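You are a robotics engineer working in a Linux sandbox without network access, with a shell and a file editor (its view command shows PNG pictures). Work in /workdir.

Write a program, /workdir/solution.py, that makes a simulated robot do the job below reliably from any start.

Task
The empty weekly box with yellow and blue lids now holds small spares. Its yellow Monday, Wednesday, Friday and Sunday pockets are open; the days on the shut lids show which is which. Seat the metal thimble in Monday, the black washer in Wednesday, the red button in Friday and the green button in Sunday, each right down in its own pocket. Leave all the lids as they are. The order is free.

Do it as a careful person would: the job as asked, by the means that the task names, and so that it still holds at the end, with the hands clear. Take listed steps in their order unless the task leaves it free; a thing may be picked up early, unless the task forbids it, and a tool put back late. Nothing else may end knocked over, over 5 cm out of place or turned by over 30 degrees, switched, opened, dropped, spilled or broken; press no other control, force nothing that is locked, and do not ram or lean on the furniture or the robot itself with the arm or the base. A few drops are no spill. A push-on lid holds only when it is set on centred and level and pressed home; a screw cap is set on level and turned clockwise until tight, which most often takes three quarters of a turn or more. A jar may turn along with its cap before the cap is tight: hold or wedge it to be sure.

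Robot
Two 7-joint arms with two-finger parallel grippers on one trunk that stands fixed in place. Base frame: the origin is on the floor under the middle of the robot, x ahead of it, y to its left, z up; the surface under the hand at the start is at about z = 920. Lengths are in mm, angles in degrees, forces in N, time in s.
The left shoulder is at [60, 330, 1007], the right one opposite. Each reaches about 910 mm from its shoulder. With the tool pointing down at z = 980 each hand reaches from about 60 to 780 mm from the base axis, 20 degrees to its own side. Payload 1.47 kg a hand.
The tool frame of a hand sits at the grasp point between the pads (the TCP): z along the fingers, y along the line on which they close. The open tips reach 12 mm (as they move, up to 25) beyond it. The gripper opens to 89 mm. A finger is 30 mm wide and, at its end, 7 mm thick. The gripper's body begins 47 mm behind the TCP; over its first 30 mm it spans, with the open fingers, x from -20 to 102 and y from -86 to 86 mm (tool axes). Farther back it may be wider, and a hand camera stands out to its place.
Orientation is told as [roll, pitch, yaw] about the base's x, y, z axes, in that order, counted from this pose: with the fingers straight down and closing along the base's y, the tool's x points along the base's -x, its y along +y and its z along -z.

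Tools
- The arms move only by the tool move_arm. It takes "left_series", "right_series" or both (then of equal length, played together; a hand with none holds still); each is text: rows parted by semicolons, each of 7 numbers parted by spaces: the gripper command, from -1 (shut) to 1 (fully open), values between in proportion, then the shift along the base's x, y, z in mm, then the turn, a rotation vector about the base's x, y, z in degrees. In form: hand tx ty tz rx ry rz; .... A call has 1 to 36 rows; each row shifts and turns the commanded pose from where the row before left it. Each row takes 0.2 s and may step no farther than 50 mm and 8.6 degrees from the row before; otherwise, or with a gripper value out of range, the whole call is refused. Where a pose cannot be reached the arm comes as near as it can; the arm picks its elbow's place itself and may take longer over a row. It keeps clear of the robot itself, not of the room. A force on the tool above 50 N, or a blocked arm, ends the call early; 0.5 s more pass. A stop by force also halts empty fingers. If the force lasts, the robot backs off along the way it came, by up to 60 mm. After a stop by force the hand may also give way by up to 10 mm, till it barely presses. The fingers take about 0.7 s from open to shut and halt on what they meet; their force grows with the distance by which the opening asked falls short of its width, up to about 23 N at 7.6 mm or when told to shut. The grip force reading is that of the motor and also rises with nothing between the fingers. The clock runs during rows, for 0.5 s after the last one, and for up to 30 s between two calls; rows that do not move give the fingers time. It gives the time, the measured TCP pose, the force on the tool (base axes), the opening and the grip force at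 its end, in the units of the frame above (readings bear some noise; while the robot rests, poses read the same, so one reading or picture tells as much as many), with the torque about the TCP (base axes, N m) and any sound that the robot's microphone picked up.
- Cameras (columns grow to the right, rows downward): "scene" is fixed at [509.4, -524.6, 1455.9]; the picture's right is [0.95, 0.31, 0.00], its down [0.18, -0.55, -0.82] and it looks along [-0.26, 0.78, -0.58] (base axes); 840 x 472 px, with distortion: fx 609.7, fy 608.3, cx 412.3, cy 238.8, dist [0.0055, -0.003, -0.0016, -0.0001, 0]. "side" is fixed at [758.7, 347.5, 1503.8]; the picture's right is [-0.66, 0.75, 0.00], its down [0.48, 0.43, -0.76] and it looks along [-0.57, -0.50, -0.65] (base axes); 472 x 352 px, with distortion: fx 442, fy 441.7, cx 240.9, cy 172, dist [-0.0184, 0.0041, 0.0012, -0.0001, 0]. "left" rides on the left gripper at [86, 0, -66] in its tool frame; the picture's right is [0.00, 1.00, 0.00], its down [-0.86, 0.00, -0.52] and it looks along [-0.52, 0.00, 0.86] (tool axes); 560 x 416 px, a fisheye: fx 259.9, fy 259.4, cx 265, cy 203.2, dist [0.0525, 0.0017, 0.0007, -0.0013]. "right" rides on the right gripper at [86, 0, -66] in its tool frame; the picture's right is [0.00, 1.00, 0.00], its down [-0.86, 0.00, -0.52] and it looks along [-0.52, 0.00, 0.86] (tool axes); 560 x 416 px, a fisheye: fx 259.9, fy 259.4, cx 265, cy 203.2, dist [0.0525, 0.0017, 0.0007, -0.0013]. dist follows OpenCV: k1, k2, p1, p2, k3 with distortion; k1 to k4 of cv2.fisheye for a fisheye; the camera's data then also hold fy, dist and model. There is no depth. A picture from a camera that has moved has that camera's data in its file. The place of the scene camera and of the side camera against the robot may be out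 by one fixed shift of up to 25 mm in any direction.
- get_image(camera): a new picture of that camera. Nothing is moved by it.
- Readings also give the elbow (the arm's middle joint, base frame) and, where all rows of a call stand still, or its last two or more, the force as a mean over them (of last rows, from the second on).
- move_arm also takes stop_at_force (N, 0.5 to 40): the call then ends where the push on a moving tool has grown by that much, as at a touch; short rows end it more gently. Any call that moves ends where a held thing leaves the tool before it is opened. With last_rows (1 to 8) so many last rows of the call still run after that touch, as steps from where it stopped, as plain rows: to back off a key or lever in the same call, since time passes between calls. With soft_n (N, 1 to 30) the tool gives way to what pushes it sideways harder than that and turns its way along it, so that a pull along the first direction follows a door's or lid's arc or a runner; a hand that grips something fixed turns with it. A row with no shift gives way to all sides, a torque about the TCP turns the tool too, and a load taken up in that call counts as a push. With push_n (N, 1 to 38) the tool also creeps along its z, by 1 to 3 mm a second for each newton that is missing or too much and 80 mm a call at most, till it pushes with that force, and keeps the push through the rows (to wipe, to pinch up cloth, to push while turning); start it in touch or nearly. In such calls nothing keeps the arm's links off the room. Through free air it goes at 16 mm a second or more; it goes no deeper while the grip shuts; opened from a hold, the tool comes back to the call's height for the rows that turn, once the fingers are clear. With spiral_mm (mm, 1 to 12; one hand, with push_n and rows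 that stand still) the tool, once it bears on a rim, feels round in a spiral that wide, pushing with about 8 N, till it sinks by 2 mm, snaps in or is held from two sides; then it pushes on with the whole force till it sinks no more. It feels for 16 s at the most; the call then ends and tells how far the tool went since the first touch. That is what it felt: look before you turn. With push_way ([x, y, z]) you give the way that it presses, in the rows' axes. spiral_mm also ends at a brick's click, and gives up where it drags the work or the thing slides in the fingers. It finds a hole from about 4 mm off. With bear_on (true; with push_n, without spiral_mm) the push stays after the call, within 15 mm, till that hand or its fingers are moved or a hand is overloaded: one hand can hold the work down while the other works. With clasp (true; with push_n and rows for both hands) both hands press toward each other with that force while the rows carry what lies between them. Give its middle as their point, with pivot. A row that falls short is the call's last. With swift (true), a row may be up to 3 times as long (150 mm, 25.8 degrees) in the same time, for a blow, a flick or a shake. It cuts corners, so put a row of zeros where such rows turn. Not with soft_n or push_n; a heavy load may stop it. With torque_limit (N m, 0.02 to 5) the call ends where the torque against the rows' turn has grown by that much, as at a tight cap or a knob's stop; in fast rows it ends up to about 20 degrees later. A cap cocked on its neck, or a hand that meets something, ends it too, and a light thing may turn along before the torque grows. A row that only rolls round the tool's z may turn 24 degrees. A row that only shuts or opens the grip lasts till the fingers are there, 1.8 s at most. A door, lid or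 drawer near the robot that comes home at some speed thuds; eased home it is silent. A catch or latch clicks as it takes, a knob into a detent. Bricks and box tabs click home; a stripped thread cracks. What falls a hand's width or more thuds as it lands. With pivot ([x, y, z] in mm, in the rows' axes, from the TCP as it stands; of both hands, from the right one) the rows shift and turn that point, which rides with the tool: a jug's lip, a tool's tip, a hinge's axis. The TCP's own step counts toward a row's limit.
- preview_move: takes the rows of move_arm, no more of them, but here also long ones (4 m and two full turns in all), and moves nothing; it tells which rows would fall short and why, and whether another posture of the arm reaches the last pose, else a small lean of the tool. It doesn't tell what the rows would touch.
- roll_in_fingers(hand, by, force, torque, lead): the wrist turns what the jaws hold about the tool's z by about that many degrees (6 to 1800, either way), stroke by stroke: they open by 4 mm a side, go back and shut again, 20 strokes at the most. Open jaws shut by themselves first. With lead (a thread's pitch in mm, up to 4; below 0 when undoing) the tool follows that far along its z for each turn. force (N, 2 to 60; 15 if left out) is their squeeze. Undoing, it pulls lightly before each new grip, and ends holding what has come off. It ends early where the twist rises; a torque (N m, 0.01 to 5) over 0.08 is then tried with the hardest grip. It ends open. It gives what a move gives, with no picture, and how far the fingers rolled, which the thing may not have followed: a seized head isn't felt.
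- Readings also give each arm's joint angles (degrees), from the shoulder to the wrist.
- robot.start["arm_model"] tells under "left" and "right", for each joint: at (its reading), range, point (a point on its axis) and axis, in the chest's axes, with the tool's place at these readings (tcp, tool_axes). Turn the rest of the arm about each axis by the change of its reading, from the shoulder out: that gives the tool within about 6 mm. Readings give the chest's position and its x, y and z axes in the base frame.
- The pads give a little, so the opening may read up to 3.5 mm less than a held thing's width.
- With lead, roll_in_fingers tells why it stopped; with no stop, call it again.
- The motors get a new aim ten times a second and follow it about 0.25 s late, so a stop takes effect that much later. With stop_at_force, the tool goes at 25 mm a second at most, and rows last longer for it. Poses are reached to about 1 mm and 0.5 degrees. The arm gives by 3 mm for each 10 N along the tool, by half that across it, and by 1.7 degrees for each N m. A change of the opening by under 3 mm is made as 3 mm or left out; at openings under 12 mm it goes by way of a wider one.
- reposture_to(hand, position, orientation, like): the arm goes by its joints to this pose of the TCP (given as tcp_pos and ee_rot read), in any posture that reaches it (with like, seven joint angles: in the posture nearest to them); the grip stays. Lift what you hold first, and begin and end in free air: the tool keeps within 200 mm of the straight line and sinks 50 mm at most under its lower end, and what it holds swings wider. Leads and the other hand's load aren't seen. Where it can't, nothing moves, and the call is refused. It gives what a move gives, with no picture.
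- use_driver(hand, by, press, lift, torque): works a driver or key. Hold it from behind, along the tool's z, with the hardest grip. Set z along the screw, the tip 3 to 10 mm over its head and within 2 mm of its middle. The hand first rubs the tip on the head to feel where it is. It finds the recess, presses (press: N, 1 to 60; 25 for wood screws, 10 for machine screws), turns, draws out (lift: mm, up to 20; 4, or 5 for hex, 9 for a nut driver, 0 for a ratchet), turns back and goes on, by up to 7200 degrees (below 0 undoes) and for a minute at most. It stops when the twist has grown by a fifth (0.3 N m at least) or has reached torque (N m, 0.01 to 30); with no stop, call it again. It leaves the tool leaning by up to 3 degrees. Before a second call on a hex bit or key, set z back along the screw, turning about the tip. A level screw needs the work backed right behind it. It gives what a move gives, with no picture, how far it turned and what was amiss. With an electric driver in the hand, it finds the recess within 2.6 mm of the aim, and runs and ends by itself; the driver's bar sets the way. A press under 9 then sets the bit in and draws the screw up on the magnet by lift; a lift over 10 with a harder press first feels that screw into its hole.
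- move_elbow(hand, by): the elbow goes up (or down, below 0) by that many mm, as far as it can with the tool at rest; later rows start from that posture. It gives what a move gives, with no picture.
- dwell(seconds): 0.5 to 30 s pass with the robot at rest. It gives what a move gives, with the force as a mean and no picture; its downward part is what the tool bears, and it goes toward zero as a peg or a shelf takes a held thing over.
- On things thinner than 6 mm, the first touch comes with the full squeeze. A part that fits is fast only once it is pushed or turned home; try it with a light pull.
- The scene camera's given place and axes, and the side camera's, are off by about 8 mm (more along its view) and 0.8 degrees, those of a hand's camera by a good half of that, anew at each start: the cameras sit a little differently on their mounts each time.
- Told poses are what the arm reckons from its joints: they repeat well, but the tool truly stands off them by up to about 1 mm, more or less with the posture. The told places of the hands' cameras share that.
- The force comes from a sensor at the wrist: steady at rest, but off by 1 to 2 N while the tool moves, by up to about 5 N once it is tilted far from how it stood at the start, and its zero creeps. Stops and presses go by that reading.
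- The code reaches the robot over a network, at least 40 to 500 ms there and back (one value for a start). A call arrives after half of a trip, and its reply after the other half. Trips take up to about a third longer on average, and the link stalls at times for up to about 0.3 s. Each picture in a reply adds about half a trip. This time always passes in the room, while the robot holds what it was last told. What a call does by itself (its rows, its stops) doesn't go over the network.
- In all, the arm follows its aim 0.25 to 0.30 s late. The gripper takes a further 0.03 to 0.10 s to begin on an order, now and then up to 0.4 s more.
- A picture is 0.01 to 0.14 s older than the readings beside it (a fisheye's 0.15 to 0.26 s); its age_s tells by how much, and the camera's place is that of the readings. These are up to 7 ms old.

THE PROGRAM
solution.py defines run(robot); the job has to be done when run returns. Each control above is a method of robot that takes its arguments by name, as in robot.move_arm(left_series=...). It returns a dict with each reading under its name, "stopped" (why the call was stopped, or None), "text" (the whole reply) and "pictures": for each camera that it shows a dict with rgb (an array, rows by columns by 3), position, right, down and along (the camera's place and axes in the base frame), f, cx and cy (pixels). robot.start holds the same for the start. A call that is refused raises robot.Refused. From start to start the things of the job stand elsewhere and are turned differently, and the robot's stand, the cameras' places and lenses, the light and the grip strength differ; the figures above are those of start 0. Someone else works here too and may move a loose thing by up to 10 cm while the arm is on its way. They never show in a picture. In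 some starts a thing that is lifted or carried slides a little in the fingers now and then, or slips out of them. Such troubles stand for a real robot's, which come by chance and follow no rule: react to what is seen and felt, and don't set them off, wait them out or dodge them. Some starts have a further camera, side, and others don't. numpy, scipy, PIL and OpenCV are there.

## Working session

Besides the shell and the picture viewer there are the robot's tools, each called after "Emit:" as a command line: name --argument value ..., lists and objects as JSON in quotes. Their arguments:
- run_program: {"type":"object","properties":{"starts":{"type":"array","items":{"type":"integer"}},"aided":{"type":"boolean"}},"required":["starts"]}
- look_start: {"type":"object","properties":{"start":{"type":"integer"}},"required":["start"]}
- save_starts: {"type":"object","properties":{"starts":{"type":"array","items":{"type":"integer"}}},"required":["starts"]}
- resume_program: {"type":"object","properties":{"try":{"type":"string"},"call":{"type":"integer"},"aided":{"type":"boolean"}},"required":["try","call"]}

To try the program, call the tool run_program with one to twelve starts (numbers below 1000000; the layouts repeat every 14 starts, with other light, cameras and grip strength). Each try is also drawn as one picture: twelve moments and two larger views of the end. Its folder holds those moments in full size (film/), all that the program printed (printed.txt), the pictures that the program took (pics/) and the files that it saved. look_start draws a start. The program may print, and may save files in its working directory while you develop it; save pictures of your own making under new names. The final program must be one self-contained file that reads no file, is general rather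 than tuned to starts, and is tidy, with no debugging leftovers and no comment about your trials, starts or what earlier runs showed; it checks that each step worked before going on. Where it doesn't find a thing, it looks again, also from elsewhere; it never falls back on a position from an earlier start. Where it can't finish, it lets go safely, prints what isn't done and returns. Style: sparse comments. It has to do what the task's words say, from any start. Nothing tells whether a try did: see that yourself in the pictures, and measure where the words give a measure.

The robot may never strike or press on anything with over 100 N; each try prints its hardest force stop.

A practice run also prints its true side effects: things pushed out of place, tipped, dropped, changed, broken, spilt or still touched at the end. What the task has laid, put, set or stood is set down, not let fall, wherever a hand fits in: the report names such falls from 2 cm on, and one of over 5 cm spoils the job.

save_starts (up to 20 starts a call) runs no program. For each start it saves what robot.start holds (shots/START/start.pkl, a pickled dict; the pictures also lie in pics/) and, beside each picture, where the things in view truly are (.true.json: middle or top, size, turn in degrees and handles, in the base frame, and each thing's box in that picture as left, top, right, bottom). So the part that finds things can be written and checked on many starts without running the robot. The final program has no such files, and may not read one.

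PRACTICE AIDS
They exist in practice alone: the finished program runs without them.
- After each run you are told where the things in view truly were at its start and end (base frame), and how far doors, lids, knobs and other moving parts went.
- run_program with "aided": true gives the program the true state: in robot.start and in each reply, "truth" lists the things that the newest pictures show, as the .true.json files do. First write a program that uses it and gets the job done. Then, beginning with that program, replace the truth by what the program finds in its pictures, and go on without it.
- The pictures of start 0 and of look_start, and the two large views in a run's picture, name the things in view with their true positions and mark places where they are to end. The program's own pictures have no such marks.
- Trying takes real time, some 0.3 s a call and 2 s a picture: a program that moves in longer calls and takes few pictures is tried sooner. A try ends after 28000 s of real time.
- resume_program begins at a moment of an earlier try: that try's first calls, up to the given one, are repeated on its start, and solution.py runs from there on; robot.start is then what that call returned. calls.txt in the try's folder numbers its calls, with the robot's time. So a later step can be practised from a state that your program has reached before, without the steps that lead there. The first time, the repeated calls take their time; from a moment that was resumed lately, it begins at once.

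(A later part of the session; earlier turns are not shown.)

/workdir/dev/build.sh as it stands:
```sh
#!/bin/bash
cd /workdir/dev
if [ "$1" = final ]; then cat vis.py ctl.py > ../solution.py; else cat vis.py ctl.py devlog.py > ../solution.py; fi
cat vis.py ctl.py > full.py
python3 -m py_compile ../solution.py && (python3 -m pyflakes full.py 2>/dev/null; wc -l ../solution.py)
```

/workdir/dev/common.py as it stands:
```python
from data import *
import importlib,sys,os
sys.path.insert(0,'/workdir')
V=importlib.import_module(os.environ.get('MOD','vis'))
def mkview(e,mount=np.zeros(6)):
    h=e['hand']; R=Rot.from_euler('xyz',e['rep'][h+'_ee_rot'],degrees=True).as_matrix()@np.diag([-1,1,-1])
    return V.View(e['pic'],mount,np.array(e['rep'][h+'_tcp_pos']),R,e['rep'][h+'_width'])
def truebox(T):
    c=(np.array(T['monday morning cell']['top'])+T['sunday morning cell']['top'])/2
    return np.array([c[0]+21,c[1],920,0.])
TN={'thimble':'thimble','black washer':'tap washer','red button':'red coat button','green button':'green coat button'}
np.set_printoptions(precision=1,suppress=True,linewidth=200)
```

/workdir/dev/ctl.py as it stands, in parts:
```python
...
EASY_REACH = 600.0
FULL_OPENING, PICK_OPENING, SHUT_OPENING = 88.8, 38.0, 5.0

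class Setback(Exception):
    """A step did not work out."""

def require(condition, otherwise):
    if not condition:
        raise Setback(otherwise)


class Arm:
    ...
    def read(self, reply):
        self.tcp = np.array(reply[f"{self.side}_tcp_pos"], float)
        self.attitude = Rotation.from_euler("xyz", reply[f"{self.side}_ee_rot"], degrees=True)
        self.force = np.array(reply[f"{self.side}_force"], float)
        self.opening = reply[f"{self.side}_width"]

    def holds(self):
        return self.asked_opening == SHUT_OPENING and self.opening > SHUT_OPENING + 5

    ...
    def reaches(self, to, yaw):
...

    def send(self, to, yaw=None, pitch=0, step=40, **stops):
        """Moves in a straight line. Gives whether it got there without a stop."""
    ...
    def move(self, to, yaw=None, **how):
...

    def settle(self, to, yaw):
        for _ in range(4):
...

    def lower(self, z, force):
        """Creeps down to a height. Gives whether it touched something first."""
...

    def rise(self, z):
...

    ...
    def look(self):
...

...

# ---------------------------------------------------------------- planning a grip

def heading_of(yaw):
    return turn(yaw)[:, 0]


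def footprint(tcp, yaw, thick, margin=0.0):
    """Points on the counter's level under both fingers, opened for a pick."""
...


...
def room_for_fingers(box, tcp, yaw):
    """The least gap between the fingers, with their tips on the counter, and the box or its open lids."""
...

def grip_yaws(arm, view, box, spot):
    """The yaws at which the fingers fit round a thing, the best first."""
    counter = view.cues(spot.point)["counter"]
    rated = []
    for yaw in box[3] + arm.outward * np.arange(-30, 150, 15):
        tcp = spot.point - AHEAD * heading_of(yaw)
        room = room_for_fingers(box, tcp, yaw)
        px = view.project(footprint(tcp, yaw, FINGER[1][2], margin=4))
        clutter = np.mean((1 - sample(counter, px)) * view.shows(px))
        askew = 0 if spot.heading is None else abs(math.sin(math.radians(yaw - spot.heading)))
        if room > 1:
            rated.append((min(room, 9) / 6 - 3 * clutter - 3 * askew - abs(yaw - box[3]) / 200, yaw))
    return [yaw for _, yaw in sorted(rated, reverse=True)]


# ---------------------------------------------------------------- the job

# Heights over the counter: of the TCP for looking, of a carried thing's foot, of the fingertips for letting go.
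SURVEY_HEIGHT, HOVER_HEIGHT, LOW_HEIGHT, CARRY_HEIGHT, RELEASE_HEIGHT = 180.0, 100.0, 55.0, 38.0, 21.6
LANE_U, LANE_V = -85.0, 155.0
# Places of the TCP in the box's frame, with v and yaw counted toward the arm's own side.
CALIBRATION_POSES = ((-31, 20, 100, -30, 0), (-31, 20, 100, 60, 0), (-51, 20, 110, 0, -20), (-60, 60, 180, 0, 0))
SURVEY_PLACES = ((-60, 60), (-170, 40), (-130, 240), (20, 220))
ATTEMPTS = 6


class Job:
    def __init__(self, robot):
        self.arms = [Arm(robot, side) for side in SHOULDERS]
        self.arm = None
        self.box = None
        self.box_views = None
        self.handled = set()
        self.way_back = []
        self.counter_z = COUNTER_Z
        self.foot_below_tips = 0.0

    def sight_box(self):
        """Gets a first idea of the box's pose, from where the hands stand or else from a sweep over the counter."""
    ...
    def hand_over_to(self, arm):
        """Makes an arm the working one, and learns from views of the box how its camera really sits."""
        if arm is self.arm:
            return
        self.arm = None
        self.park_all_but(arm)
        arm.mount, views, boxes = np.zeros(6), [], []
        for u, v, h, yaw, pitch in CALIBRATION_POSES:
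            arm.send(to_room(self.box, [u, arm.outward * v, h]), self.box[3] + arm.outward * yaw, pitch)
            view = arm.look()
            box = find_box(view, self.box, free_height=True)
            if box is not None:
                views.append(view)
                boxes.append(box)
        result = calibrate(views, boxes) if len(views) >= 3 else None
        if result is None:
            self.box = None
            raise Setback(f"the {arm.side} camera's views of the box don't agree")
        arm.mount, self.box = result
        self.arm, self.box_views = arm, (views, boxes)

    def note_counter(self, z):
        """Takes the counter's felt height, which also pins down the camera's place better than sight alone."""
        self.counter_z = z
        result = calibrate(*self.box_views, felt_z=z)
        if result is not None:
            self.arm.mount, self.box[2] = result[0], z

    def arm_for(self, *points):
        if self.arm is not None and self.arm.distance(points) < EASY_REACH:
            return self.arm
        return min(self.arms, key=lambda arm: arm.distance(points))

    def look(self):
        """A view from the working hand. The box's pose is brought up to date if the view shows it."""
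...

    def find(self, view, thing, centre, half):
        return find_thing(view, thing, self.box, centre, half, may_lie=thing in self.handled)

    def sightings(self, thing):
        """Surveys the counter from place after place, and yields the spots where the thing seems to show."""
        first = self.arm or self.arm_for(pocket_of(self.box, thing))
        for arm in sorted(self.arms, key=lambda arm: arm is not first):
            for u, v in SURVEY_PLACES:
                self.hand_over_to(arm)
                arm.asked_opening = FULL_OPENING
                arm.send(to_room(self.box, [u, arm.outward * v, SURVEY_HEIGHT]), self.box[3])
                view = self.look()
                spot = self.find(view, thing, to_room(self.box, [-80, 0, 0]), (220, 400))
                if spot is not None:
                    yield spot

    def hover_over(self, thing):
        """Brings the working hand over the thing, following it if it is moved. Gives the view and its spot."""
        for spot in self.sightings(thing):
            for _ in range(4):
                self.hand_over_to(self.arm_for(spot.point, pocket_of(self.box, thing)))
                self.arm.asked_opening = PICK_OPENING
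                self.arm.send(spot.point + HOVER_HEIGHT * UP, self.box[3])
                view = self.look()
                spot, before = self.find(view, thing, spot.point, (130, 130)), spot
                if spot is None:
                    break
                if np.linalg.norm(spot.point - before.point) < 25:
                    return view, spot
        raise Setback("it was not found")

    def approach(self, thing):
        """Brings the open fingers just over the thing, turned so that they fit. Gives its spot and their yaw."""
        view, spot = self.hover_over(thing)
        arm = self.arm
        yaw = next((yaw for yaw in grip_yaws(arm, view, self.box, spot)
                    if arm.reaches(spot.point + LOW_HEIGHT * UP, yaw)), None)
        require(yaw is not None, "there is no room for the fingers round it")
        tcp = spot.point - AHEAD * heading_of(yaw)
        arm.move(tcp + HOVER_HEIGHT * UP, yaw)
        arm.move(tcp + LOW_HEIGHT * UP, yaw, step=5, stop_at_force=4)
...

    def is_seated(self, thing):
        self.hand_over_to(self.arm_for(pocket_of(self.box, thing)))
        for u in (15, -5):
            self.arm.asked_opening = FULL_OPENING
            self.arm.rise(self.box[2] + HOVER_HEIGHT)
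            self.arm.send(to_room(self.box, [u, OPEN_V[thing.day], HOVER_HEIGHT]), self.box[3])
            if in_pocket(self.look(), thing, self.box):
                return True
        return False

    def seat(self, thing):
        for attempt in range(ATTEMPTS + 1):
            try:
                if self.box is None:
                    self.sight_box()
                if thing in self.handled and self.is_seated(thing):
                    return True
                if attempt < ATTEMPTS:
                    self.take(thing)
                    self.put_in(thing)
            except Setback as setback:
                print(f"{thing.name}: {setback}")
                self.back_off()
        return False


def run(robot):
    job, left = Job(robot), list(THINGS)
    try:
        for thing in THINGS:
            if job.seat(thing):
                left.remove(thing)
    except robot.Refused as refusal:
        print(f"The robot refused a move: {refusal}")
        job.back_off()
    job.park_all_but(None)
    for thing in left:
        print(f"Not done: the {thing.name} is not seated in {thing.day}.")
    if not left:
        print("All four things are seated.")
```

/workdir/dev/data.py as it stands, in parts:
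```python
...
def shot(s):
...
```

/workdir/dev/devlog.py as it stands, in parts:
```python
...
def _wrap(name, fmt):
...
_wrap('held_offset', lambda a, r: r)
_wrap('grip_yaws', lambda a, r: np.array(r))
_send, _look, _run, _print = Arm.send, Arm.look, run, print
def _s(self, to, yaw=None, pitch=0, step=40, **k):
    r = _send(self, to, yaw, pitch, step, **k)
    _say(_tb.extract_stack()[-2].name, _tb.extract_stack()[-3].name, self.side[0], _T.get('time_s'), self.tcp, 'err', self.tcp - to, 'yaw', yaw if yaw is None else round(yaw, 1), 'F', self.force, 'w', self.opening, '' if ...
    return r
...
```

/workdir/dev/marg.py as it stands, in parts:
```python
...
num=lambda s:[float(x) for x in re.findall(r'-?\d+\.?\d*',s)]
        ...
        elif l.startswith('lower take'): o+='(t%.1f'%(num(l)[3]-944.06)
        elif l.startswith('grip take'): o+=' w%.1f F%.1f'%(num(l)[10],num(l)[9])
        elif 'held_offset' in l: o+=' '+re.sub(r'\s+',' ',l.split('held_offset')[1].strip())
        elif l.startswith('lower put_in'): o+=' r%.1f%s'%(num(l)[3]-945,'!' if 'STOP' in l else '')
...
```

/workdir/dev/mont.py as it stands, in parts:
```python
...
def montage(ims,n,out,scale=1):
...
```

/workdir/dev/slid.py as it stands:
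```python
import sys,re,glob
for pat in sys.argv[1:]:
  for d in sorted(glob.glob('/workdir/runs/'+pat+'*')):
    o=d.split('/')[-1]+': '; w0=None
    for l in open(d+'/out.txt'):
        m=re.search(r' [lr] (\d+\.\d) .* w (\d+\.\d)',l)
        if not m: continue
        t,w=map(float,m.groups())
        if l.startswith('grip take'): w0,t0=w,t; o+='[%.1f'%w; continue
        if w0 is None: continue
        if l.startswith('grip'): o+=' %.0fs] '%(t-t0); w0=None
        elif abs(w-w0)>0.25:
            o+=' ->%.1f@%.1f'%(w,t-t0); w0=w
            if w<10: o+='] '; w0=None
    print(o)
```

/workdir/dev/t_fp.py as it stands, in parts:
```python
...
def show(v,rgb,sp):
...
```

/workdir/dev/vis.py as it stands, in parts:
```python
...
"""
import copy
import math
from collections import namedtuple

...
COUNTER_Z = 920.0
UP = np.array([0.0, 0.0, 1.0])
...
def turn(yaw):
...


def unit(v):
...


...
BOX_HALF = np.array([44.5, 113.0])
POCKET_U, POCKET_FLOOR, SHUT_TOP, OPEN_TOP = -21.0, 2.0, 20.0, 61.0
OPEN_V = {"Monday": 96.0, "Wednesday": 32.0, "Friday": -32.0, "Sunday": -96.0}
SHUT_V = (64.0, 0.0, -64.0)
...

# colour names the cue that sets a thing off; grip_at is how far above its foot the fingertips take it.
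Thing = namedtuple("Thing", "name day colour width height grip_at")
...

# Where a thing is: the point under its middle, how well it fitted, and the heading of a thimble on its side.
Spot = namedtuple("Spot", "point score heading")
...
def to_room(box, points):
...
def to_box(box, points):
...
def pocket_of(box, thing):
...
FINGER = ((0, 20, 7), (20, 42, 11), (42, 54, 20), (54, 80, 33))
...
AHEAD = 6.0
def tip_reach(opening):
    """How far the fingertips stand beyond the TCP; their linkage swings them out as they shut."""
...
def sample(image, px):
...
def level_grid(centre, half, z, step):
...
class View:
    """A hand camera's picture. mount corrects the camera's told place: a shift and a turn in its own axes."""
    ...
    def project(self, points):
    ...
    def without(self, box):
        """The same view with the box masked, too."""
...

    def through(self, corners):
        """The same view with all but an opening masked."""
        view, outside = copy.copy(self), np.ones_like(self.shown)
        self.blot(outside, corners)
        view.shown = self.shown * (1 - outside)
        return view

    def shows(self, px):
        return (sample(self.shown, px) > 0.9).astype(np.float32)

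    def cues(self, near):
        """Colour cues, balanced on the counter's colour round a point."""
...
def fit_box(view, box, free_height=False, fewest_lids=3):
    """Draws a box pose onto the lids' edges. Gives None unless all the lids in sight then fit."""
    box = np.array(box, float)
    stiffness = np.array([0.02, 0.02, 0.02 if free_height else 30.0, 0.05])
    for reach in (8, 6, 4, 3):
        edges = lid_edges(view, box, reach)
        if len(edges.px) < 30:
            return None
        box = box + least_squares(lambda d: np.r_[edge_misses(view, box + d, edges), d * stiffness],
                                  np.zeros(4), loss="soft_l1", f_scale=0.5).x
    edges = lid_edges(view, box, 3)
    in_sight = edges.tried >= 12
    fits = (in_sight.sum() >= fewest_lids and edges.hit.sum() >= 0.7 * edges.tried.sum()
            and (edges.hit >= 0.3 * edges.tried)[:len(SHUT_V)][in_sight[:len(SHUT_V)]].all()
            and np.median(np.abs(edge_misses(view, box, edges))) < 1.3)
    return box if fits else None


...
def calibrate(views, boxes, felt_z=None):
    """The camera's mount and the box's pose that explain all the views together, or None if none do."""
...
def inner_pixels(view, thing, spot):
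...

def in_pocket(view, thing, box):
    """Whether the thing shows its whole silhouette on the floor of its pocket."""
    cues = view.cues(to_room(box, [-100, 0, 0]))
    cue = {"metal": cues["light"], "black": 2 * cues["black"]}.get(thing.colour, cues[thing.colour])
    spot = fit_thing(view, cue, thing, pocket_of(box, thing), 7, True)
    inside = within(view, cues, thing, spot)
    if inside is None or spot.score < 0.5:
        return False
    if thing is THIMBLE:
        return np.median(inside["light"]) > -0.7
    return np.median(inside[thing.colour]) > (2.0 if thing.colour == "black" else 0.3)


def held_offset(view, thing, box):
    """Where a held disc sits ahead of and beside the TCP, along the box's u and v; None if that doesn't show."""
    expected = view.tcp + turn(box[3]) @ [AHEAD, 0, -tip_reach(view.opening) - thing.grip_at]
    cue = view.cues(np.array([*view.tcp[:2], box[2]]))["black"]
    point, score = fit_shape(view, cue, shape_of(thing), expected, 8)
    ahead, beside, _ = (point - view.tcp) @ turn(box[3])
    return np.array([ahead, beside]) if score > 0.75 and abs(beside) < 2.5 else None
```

```bash
cd /workdir/dev && python3 - <<'E'
s=open('vis.py').read()
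a=s.index('    def through(self'); b=s.index('    def shows(self')
s=s[:a]+s[b:]
s=s.replace('''    fits = (in_sight.sum() >= fewest_lids and edges.hit.sum() >= 0.7 * edges.tried.sum()
            and (edges.hit >= 0.3 * edges.tried)[:len(SHUT_V)][in_sight[:len(SHUT_V)]].all()
''','''    # An open lid may stand before something yellow, so only the shut ones must each show.
    missing = (in_sight & (edges.hit < 0.3 * edges.tried))[:len(SHUT_V)]
    fits = (in_sight.sum() >= fewest_lids and edges.hit.sum() >= 0.7 * edges.tried.sum() and not missing.any()
''')
s=s.replace("Gives None unless all the lids in sight then fit.","Gives None unless the lids in sight then fit.")
a=s.index('def in_pocket'); b=s.index('def held_offset')
s=s[:a]+'''def in_pocket(view, thing, box):
    """Whether enough of the thing's grey pocket shows its colour, or for the thimble its shine."""
    name, level, share = {"metal": ("light", -0.35, 0.03), "black": ("black", 2.1, 0.38)}.get(
        thing.colour, (thing.colour, 0.25, 0.28))
    floor = level_grid((POCKET_U, OPEN_V[thing.day]), (16, 12), min(POCKET_FLOOR + thing.height, 18), 1)
    cue = view.cues(to_room(box, [-100, 0, 0]))[name]
    return (sample(cue, view.project(to_room(box, floor))) > level).mean() > share


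'''+s[b:]
s=s.replace('''def held_offset(view, thing, box):''','''def held_offset(view, thing, box, ahead):''').replace('''turn(box[3]) @ [AHEAD, 0, -tip_reach(view.opening) - thing.grip_at]''','''turn(box[3]) @ [ahead, 0, -tip_reach(view.opening) - thing.grip_at]''')
s+='''

def way_is_clear(views, box, way):
    """Whether the views, newest last, show only bare counter and flat things along a way of points."""
    middle, half = (way.min(0) + way.max(0)) / 2, np.ptp(way, axis=0)[:2] / 2 + 50
    grid = level_grid(middle, half, box[2], 3)
    swept = np.zeros(grid.shape[:2], bool)
    for start, end in zip(way, way[1:]):
        along, across = (grid - start) @ unit(end - start), (grid - start) @ np.cross(UP, unit(end - start))
        swept |= (along > 0) & (along < np.linalg.norm(end - start) + 34) & (np.abs(across) < 34)
    swept &= (np.abs(to_box(box, grid)[..., :2]) > BOX_HALF + 8).any(-1)
    swept &= np.linalg.norm(grid - way[0], axis=-1) > 32
    clear = np.zeros_like(swept)
    for view in views:
        px = view.project(grid)
        harmless = sample(view.cues(middle)["counter"], px) > 0.5
        for spot in filter(None, (find_thing(view, disc, box, middle, half) for disc in DISCS)):
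            harmless |= np.linalg.norm(grid - spot.point, axis=-1) < 19
        clear = np.where(view.without(box).shows(px) > 0, harmless, clear)
    return not cv2.erode((swept & ~clear).astype(np.uint8), np.ones((3, 3))).any()
'''
a=s.index('# colour names the cue'); b=s.index('# Where a thing is')
s=s[:a]+'''# colour names the cue that sets a thing off, and grip_at is how far above its foot the fingertips take it.
# The jaws are sent to its width less squeeze: no farther, so that they don't flick it away if it slips.
Thing = namedtuple("Thing", "name day colour width height grip_at squeeze")
THIMBLE = Thing("thimble", "Monday", "metal", 19.0, 21.0, 7.5, 6.0)
DISC_HEIGHT = 4.0
DISCS = (Thing("black washer", "Wednesday", "black", 22.0, DISC_HEIGHT, 0.2, 2.5),
         Thing("red button", "Friday", "red", 25.0, DISC_HEIGHT, 0.2, 2.5),
         Thing("green button", "Sunday", "green", 25.0, DISC_HEIGHT, 0.2, 2.5))
THINGS = (THIMBLE, *DISCS)

'''+s[b:]
open('vis.py','w').write(s)
E
cat > t_way.py <<'E'
import pickle,glob,cv2,numpy as np,math,time
from common import *
from mont import montage
ims=[]
for d in sorted(glob.glob('/workdir/runs/00[678]*')):
    L=pickle.load(open(d+'/views.pkl','rb')); o=d[-8:]
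    mk=lambda e:V.View(e['pic'],e['mount'],e['tcp'],e['axes'],e['opening'])
    for i,e in enumerate(L):
        if e['tag']=='take/approach':
            box=e['box']; hv=L[i-1]; sv=[x for x in L[:i] if x['tag']=='sightings/look'][-1]
            ends=[x for x in L[i:i+3] if 'refit' in x['tag']]
            if not ends: continue
            u,v,_=V.to_box(box,e['tcp']); way=[(u,v,0)]
            if u>-44.5: v=math.copysign(max(abs(v),155),v); way.append((u,v,0))
            if u>-85 or u<-115: way.append((-85,v,0))
            way.append((-85,V.to_box(box,ends[0]['tcp'])[1],0))
            t=time.time(); r=V.way_is_clear([mk(sv),mk(hv)],box,V.to_room(box,way))
            o+=' %d(%d,%d)%s'%(i,*way[0][:2],'ok' if r else 'BLOCK')
    # a way over the cork
    r=[V.way_is_clear([mk(sv),mk(hv)],box,V.to_room(box,[(x,-130,0),(x,-260,0)])) for x in (-110,-90,-80,-70,-60)]
    print(o,r,'%.2f'%(time.time()-t))
E
python3 t_way.py
```

```text
6_start5 7(25,179)ok 13(-76,-28)ok 23(-138,81)ok [False, False, False, True, True] 1.02
7_start0 7(-33,155)ok 13(-120,-70)ok 19(-125,13)ok 25(-137,-124)ok [False, False, False, False, False] 0.94
_start13 7(-149,72)ok 17(-87,-21)ok 23(-138,14)ok 29(-17,-156)ok [False, False, False, True, True] 1.02
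_start19 7(24,180)ok 13(-76,-27)ok 23(-138,81)ok 29(-4,-137)ok [False, False, False, True, True] 0.97
7_start4 7(-163,182)BLOCK 17(-130,17)ok 23(-166,89)ok 29(-22,-139)ok [False, False, False, True, True] 0.99
start101 7(-150,94)ok 13(-184,-53)ok 23(-150,30)ok 29(-175,-183)ok [False, False, False, False, True] 0.79
start202 7(-164,191)ok 41(-79,23)ok 47(-94,104)ok 57(-137,-146)ok [False, False, False, False, False] 0.78
start303 8(-183,67)ok 14(-154,-5)BLOCK 20(-92,20)ok 30(-135,-67)ok [False, False, False, False, False] 0.77
start404 7(-52,185)ok 16(-161,37)ok 22(-160,91)ok 32(-97,-168)ok [False, False, False, False, False] 0.87
start505 7(-69,217)ok 13(-139,-38)ok 19(-152,122)ok 25(-100,-80)ok [False, False, False, False, False] 0.97
start606 7(-161,183)ok 17(-129,18)ok 23(-166,89)ok 29(-23,-139)ok [False, False, False, True, True] 1.02
start707 7(-140,94)ok 13(-157,29)ok 19(-133,37)ok 29(-151,-11)ok 36(-150,-6)ok 43(-150,-5)ok 50(-150,-4)ok 57(-77,-35)ok 64(-77,-35)ok [False, False, False, False, False] 0.82
start808 7(-84,105)ok 13(-160,-41)ok 19(-167,30)ok 29(-94,-63)ok [False, False, False, False, False] 0.90
```

```bash
cd /workdir/dev && python3 - <<'E'
import pickle,glob,cv2,numpy as np,math,time,json
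from common import *
from mont import montage
for s in range(14):
    st,T=shot(s); b=truebox(T); print(s,b[:2],{k[:8]:(np.array(T[k]['centre'])-b[:3])[:2].round().tolist() for k in T if 'cork' in k or k in TN.values()})
ims=[]
for d,i in (('007_start4',7),('008_start303',14),('008_start808',29)):
    L=pickle.load(open('/workdir/runs/'+d+'/views.pkl','rb'))
    mk=lambda e:V.View(e['pic'],e['mount'],e['tcp'],e['axes'],e['opening'])
    box=L[i]['box']; hv=L[i-1]; sv=[x for x in L[:i] if x['tag']=='sightings/look'][-1]
    for e in (sv,hv):
        v=mk(e); g=V.level_grid(box[:2]+[-90,0],(130,280),box[2],1.5); px=v.project(g)
        sh=v.without(box).shows(px)
        im=V.sample(v.rgb,px)*(0.4+0.6*sh[...,None]); c=V.sample(v.cues(g[80,180])['counter'],px)
        im2=im.copy(); im2[(c<.5)&(sh>0)]=(255,0,255)
        ims+= [im.astype(np.uint8)[::-1,::-1],im2.astype(np.uint8)[::-1,::-1]]
montage(ims,4,'/tmp/a.png')
E
```

```text
0 [490.   0.] {'thimble': [-28.0, 157.0], 'tap wash': [-114.0, -70.0], 'red coat': [-119.0, 14.0], 'green co': [-132.0, -125.0], 'bottle c': [-110.0, -220.0]}
1 [490.  50.] {'thimble': [-65.0, 216.0], 'tap wash': [-134.0, -38.0], 'red coat': [-148.0, 121.0], 'green co': [-94.0, -81.0], 'bottle c': [-110.0, -220.0]}
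2 [590. -50.] {'thimble': [-152.0, 70.0], 'tap wash': [-143.0, -30.0], 'red coat': [-112.0, 13.0], 'green co': [-139.0, -180.0], 'bottle c': [-110.0, -220.0]}
3 [540. -50.] {'thimble': [-145.0, 94.0], 'tap wash': [-177.0, -54.0], 'red coat': [-143.0, 31.0], 'green co': [-171.0, -180.0], 'bottle c': [-110.0, -220.0]}
4 [590. -50.] {'thimble': [-156.0, 181.0], 'tap wash': [-123.0, 18.0], 'red coat': [-159.0, 90.0], 'green co': [-23.0, -145.0]}
5 [540. -50.] {'thimble': [31.0, 181.0], 'tap wash': [-70.0, -28.0], 'red coat': [-132.0, 82.0], 'green co': [-5.0, -143.0], 'bottle c': [-110.0, -220.0]}
6 [540.   0.] {'thimble': [-160.0, 189.0], 'tap wash': [-74.0, 23.0], 'red coat': [-88.0, 104.0], 'green co': [-131.0, -146.0], 'bottle c': [-110.0, -220.0]}
7 [540.   0.] {'thimble': [-135.0, 95.0], 'tap wash': [-151.0, 28.0], 'red coat': [-77.0, 47.0], 'green co': [-146.0, -11.0], 'bottle c': [-110.0, -220.0]}
8 [490.   0.] {'thimble': [-110.0, 230.0], 'tap wash': [-160.0, -44.0], 'red coat': [-155.0, 48.0], 'green co': [-75.0, -105.0], 'bottle c': [-110.0, -220.0]}
9 [540.   0.] {'thimble': [-178.0, 69.0], 'tap wash': [-148.0, -6.0], 'red coat': [-87.0, 20.0], 'green co': [-129.0, -67.0], 'bottle c': [-110.0, -220.0]}
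10 [590.  50.] {'thimble': [-80.0, 105.0], 'tap wash': [-155.0, -42.0], 'red coat': [-162.0, 30.0], 'green co': [-89.0, -63.0], 'bottle c': [-110.0, -220.0]}
11 [490.   0.] {'thimble': [-131.0, 105.0], 'tap wash': [-71.0, -126.0], 'red coat': [-143.0, 39.0], 'green co': [-26.0, -194.0], 'bottle c': [-110.0, -220.0]}
12 [540.   0.] {'thimble': [-46.0, 184.0], 'tap wash': [-138.0, -14.0], 'red coat': [-155.0, 91.0], 'green co': [-91.0, -168.0], 'bottle c': [-110.0, -220.0]}
13 [590. -50.] {'thimble': [-143.0, 74.0], 'tap wash': [-81.0, -22.0], 'red coat': [-133.0, 14.0], 'green co': [-13.0, -153.0], 'bottle c': [-110.0, -220.0]}
```

View /tmp/a.png

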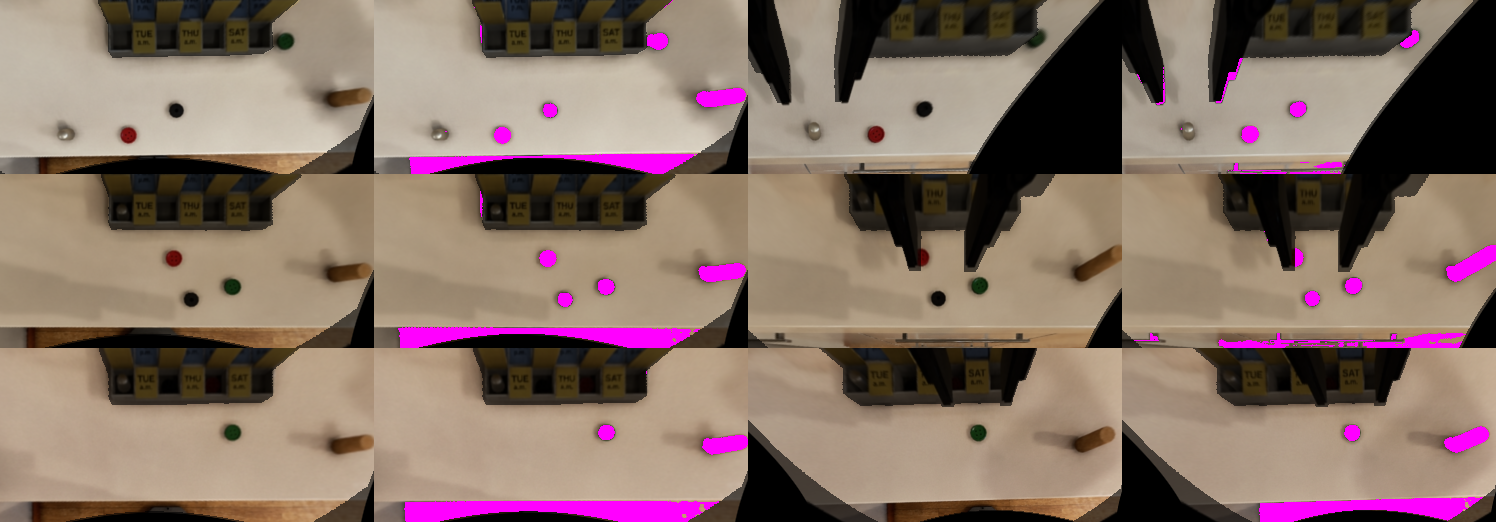

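```bash
cd /workdir/dev && python3 - <<'E'
s=open('vis.py').read()
a=s.index('def way_is_clear')
s=s[:a]+'''def way_is_clear(views, box, way):
    """Whether the views show only bare counter and flat things along a way of points."""
    middle, half = (way.min(0) + way.max(0)) / 2, np.ptp(way, axis=0)[:2] / 2 + 50
    grid = level_grid(middle, half, box[2], 3)
    swept = np.zeros(grid.shape[:2], bool)
    for start, end in zip(way, way[1:]):
        along, across = (grid - start) @ unit(end - start), (grid - start) @ np.cross(UP, unit(end - start))
        swept |= (along > 0) & (along < np.linalg.norm(end - start) + 34) & (np.abs(across) < 34)
    swept &= (np.abs(to_box(box, grid)[..., :2]) > BOX_HALF + 15).any(-1)
    swept &= np.linalg.norm(grid - way[0], axis=-1) > 32
    unseen, taken = np.ones_like(swept), np.zeros_like(swept)
    for view in views:
        px = view.project(grid)
        shown = cv2.erode(view.without(box).shows(px), np.ones((5, 5))) > 0
        unseen &= ~shown
        taken |= shown & (sample(view.cues(middle)["counter"], px) < 0.5)
        for spot in filter(None, (find_thing(view, disc, box, middle, half) for disc in DISCS)):
            swept &= np.linalg.norm(grid - spot.point, axis=-1) > 19
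    return not cv2.erode((swept & (unseen | taken)).astype(np.uint8), np.ones((3, 3))).any()
'''
open('vis.py','w').write(s)
E
sed -i 's/\[(x,-130,0),(x,-260,0)\])) for x in (-110,-90,-80,-70,-60)/[(x,-130,0),(x,-200,0)])) for x in (-110,-90,-80,-70,-60)/' t_way.py; python3 t_way.py
```

```text
6_start5 7(25,179)ok 13(-76,-28)ok 23(-138,81)ok [False, False, False, False, True] 1.06
7_start0 7(-33,155)ok 13(-120,-70)ok 19(-125,13)ok 25(-137,-124)ok [False, False, False, False, False] 0.99
_start13 7(-149,72)ok 17(-87,-21)ok 23(-138,14)ok 29(-17,-156)ok [False, False, False, True, True] 1.04
_start19 7(24,180)ok 13(-76,-27)ok 23(-138,81)ok 29(-4,-137)ok [False, False, False, False, True] 0.92
7_start4 7(-163,182)ok 17(-130,17)ok 23(-166,89)ok 29(-22,-139)ok [False, False, False, True, True] 0.96
start101 7(-150,94)ok 13(-184,-53)ok 23(-150,30)ok 29(-175,-183)ok [False, False, False, False, True] 0.78
start202 7(-164,191)ok 41(-79,23)ok 47(-94,104)ok 57(-137,-146)ok [False, False, False, False, False] 0.77
start303 8(-183,67)ok 14(-154,-5)ok 20(-92,20)ok 30(-135,-67)ok [False, False, False, False, True] 0.74
start404 7(-52,185)ok 16(-161,37)ok 22(-160,91)ok 32(-97,-168)ok [False, False, False, False, False] 0.82
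start505 7(-69,217)ok 13(-139,-38)ok 19(-152,122)ok 25(-100,-80)ok [False, False, False, False, True] 0.76
start606 7(-161,183)ok 17(-129,18)ok 23(-166,89)ok 29(-23,-139)ok [False, False, False, False, True] 0.98
start707 7(-140,94)ok 13(-157,29)ok 19(-133,37)ok 29(-151,-11)ok 36(-150,-6)ok 43(-150,-5)ok 50(-150,-4)ok 57(-77,-35)ok 64(-77,-35)ok [False, False, False, True, True] 0.78
start808 7(-84,105)ok 13(-160,-41)ok 19(-167,30)ok 29(-94,-63)ok [False, False, False, False, True] 0.91
```

```bash
cd /workdir/dev && python3 - <<'E'
s=open('ctl.py').read()
def rep(a,b):
    global s
    assert s.count(a)==1,(s.count(a),a)
    s=s.replace(a,b)
def span(a,b,new):
    global s
    i=s.index(a); j=s.index(b,i)
    s=s[:i]+new+s[j:]
rep("FULL_OPENING, PICK_OPENING, SHUT_OPENING = 88.8, 38.0, 5.0","FULL_OPENING, PICK_OPENING = 88.8, 38.0")
rep('''def require(condition''','''class NotFound(Setback):
    """A search of the whole counter did not turn a thing up."""


def require(condition''')
rep('''        self.opening = reply[f"{self.side}_width"]
''','''        self.opening = reply[f"{self.side}_width"]
        self.grip_force = reply[f"{self.side}_finger_force"]
''')
rep("return self.asked_opening == SHUT_OPENING and self.opening > SHUT_OPENING + 5","return self.grip_force > 4")
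span("def grip_yaws","# ---------------------------------------------------------------- the job",'''def grips(arm, view, box, spot):
    """The ways in which the fingers fit round a thing, the best first: a yaw, and how far it is ahead of the TCP."""
    counter = view.cues(spot.point)["counter"]
    rated = []
    for yaw, ahead in itertools.product(box[3] + arm.outward * np.arange(-30, 150, 15), (AHEAD, 9.0, -9.0)):
        tcp = spot.point - ahead * heading_of(yaw)
        room = room_for_fingers(box, tcp, yaw)
        px = view.project(footprint(tcp, yaw, FINGER[1][2], margin=4))
        clutter = np.mean((1 - sample(counter, px)) * view.shows(px))
        askew = 0 if spot.heading is None else abs(math.sin(math.radians(yaw - spot.heading)))
        awkward = abs(yaw - box[3]) / 200 + abs(ahead - AHEAD) / 8
        if room > 1:
            rated.append((min(room, 9) / 6 - 3 * clutter - 3 * askew - awkward, yaw, ahead))
    return [grip for _, *grip in sorted(rated, reverse=True)]


def way_to_pocket(box, thing, tcp, yaw):
    """The u, v and yaw of each stop from a grip to before the thing's pocket: round the box, never over it."""
    u, v, _ = to_box(box, tcp)
    way = [(u, v, yaw)]
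    if u > -BOX_HALF[0] and abs(v) < LANE_V:
        v = math.copysign(LANE_V, v)
        way.append((u, v, yaw))
    if not LANE_U - 30 < u < LANE_U + 3:
        way.append((LANE_U, v, yaw))
    return way + [(LANE_U, OPEN_V[thing.day], box[3])]


''')
rep('''# ---------------------------------------------------------------- planning a grip

''','''# ---------------------------------------------------------------- planning

LANE_U, LANE_V = -85.0, 155.0


''')
span("# Heights over the counter","# Places of the TCP",'''# Heights over the counter: of the TCP for looking, of the fingertips for letting go, of clutter to carry things over.
SURVEY_HEIGHT, HOVER_HEIGHT, LOW_HEIGHT, RELEASE_HEIGHT, CLUTTER_HEIGHT = 180.0, 100.0, 55.0, 21.6, 35.0
''')
rep("ATTEMPTS = 6\n",'''ATTEMPTS, SEARCHES = 10, 2

# A thing in the hand: the opening on it, how far it is ahead of the TCP, and how far it may hang below the fingertips.
Hold = namedtuple("Hold", "thing opening ahead hang")
''')
rep('''        self.counter_z = COUNTER_Z
        self.foot_below_tips = 0.0
''','''        self.felt_z = None
''')
rep("result = calibrate(views, boxes) if","result = calibrate(views, boxes, self.felt_z) if")
span("    def note_counter","    def arm_for",'''    def note_counter(self, z):
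        """Takes the counter's felt height, which also pins down the camera's place better than sight alone."""
        require(self.felt_z is None or z < self.felt_z + 2.5, "the fingers came down on something")
        self.felt_z = self.box[2] = z
        result = calibrate(*self.box_views, z)
        if result is not None:
            self.arm.mount = result[0]

''')
span("    def find(self","    def is_seated",'''    def find(self, view, thing, centre, half):
        spot = find_thing(view, thing, self.box, centre, half, may_lie=thing in self.handled)
        return spot if spot is not None and to_box(self.box, spot.point)[0] < BOX_HALF[0] + 60 else None

    def sightings(self, thing):
        """Surveys the counter from place after place, and yields each view and spot where the thing seems to show."""
        first = self.arm or self.arm_for(pocket_of(self.box, thing))
        for arm in sorted(self.arms, key=lambda arm: arm is not first):
            for u, v in SURVEY_PLACES:
                self.hand_over_to(arm)
                arm.asked_opening = FULL_OPENING
                arm.send(to_room(self.box, [u, arm.outward * v, SURVEY_HEIGHT]), self.box[3])
                view = self.look()
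                spot = self.find(view, thing, to_room(self.box, [-100, 0, 0]), (190, 400))
                if spot is not None:
                    yield view, spot

    def hover_over(self, thing):
        """Brings the working hand over the thing, following it if it is moved. Gives two views and its spot."""
        for survey, spot in self.sightings(thing):
            for _ in range(4):
                self.hand_over_to(self.arm_for(spot.point, pocket_of(self.box, thing)))
                self.arm.asked_opening = PICK_OPENING
                self.arm.send(spot.point + HOVER_HEIGHT * UP, self.box[3])
                view = self.look()
                spot, before = self.find(view, thing, spot.point, (130, 130)), spot
                if spot is None:
                    break
                if np.linalg.norm(spot.point - before.point) < 25:
                    return (survey, view), spot
        raise NotFound("it was not found")

    def approach(self, thing, spot, yaw, ahead):
        """Brings the open fingers just over the thing. Gives its spot as seen from there."""
        arm, tcp = self.arm, spot.point - ahead * heading_of(yaw)
        arm.move(tcp + HOVER_HEIGHT * UP, yaw)
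        arm.move(tcp + LOW_HEIGHT * UP, yaw, step=5, stop_at_force=4)
        view = arm.look()
        if view.without(self.box).shows(inner_pixels(view, thing, spot)).mean() < 0.9:
            return spot
        seen = self.find(view, thing, spot.point, (20, 20))
        require(seen is not None and np.linalg.norm(seen.point - spot.point) < 7, "it is no longer where it was seen")
        return seen

    def take(self, thing, spot, yaw, ahead):
        """Feels for the counter with the fingertips, backs off to the thing's grip height and shuts on it."""
        arm, reach = self.arm, tip_reach(PICK_OPENING)
        arm.move(spot.point - ahead * heading_of(yaw) + (reach + 6) * UP, yaw, step=5, stop_at_force=4)
        require(arm.lower(self.box[2] + reach - 8, 2.5), "the counter was not felt")
        self.note_counter(arm.tcp[2] - reach)
        grip_at = thing.grip_at if spot.heading is None else 2.0
        grasp = np.array([*arm.aim[:2], self.tcp_z(grip_at, thing.width)])
        arm.move(grasp, yaw)
        self.handled.add(thing)
        self.way_back = [(grasp, yaw)]
        arm.grip(thing.width - thing.squeeze)
        require(arm.holds() and arm.opening < thing.width + 2.5 and arm.force[2] < 3, "the grip did not sit right")
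        if ahead < 0:
            self.way_back = [(grasp + 25 * heading_of(yaw), yaw)]
            raise Setback("it has to be drawn away from the box first")
        return Hold(thing, arm.opening, ahead, grip_at + (6 if thing is THIMBLE else 0))

    def tcp_z(self, tip_height, opening):
        return self.felt_z + tip_height + tip_reach(opening)

    def carry(self, hold, u, v, yaw, over):
        """Carries the thing no higher than it takes to clear what is that tall, so that a slip drops it little."""
        arm = self.arm
        to = to_room(self.box, [u, v, 0])
        to[2] = self.tcp_z(over + 3.3 + hold.hang, arm.opening)
        arrived = arm.send(to, yaw, step=20)
        require(arm.holds(), "it slipped out of the fingers")
        require(abs(arm.opening - hold.opening) < (2.0 if hold.thing is THIMBLE else 0.8), "it shifted in the fingers")
        require(arrived, "the hand was stopped while carrying it")
        self.way_back.append((to, yaw))

    def fetch(self, thing):
        """Picks the thing up and brings it before its pocket. Gives the hold, and the height that it clears."""
        views, spot = self.hover_over(thing)
        grip = next((grip for grip in grips(self.arm, views[-1], self.box, spot)
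                     if self.arm.reaches(spot.point + LOW_HEIGHT * UP, grip[0])), None)
        require(grip is not None, "there is no room for the fingers round it")
        yaw, ahead = grip
        spot = self.approach(thing, spot, yaw, ahead)
        way = way_to_pocket(self.box, thing, spot.point - ahead * heading_of(yaw), yaw)
        clear = way_is_clear(views, self.box, to_room(self.box, [(u, v, 0) for u, v, _ in way]))
        over = DISC_HEIGHT if clear else CLUTTER_HEIGHT
        hold = self.take(thing, spot, yaw, ahead)
        for stop in way:
            self.carry(hold, *stop, over)
        return hold, over

    def refit_box(self):
        view = self.arm.look()
        box = fit_box(view, self.box, fewest_lids=2)
        require(box is not None, "the box is no longer where it was seen")
        self.box = box
        return view

    def put_in(self, hold, over):
        arm, thing = self.arm, hold.thing
        view = self.refit_box()
        offset = None if thing is THIMBLE else held_offset(view, thing, self.box, hold.ahead)
        ahead, beside = (hold.ahead, 0) if offset is None else offset
        require(ahead > 1.5, "it sits too far back in the fingers")
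        u, v = POCKET_U - max(ahead + 1, 5), OPEN_V[thing.day] - beside
        for stop in (LANE_U, u):
            self.carry(hold, stop, v, self.box[3], max(over, SHUT_TOP))
        self.refit_box()
        release_z = self.tcp_z(RELEASE_HEIGHT, arm.opening)
        arm.settle(np.array([*to_room(self.box, [u, v, 0])[:2], min(arm.aim[2], release_z + 5)]), self.box[3])
        if arm.lower(release_z, 2):
            require(arm.tcp[2] < release_z + 2, "it met something above the pocket")
        arm.grip(arm.opening + 6)
        arm.move(arm.aim - 5 * heading_of(self.box[3]) + 55 * UP, step=20)

    def back_off(self):
        """Sets a held thing down where it was taken from, and lifts the hand clear."""
        arm = self.arm
        if arm is None:
            return
        for to, yaw in self.way_back[:0:-1]:
            if arm.holds():
                arm.send(to, yaw, step=20)
        if arm.holds():
            arm.send(*self.way_back[0], step=4, stop_at_force=3)
            arm.grip(PICK_OPENING)
        arm.rise(COUNTER_Z + HOVER_HEIGHT)

''')
span("    def seat(self","def run(robot)",'''    def seat(self, thing):
        """Tries till the thing is seen in its pocket. Gives whether it is."""
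        searches = 0
        for attempt in range(ATTEMPTS + 1):
            try:
                if self.box is None:
                    self.sight_box()
                if thing in self.handled and self.is_seated(thing):
                    return True
                if attempt == ATTEMPTS or searches == SEARCHES:
                    break
                self.put_in(*self.fetch(thing))
            except Setback as setback:
                print(f"{thing.name}: {setback}")
                searches += isinstance(setback, NotFound)
                self.back_off()
        return False


''')
open('ctl.py','w').write(s)
s=open('vis.py').read()
rep("import copy\n","import copy\nimport itertools\n")
open('vis.py','w').write(s)
s=open('devlog.py').read()
rep("_wrap('grip_yaws', lambda a, r: np.array(r))","_wrap('grips', lambda a, r: np.array(r[:4]).tolist())\n_wrap('way_is_clear', lambda a, r: r)")
rep("'w', self.opening, ","'w', self.opening, 'gf', self.grip_force, ")
open('devlog.py','w').write(s)
s=open('marg.py').read()
rep("        elif 'held_offset'","        elif 'way_is_clear False' in l: o+=' HIGH'\n        elif 'held_offset'")
rep("' w%.1f F%.1f'%(num(l)[10],num(l)[9])","' w%.1f g%.0f'%(num(l)[10],num(l)[11])")
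open('marg.py','w').write(s)
s=open('slid.py').read()
rep("if w<10: o+='] '; w0=None","if float(re.search(r' gf (\\S+)',l).group(1))<4: o+='LOST] '; w0=None")
open('slid.py','w').write(s)
E
./build.sh
```

```text
918 ../solution.py
```

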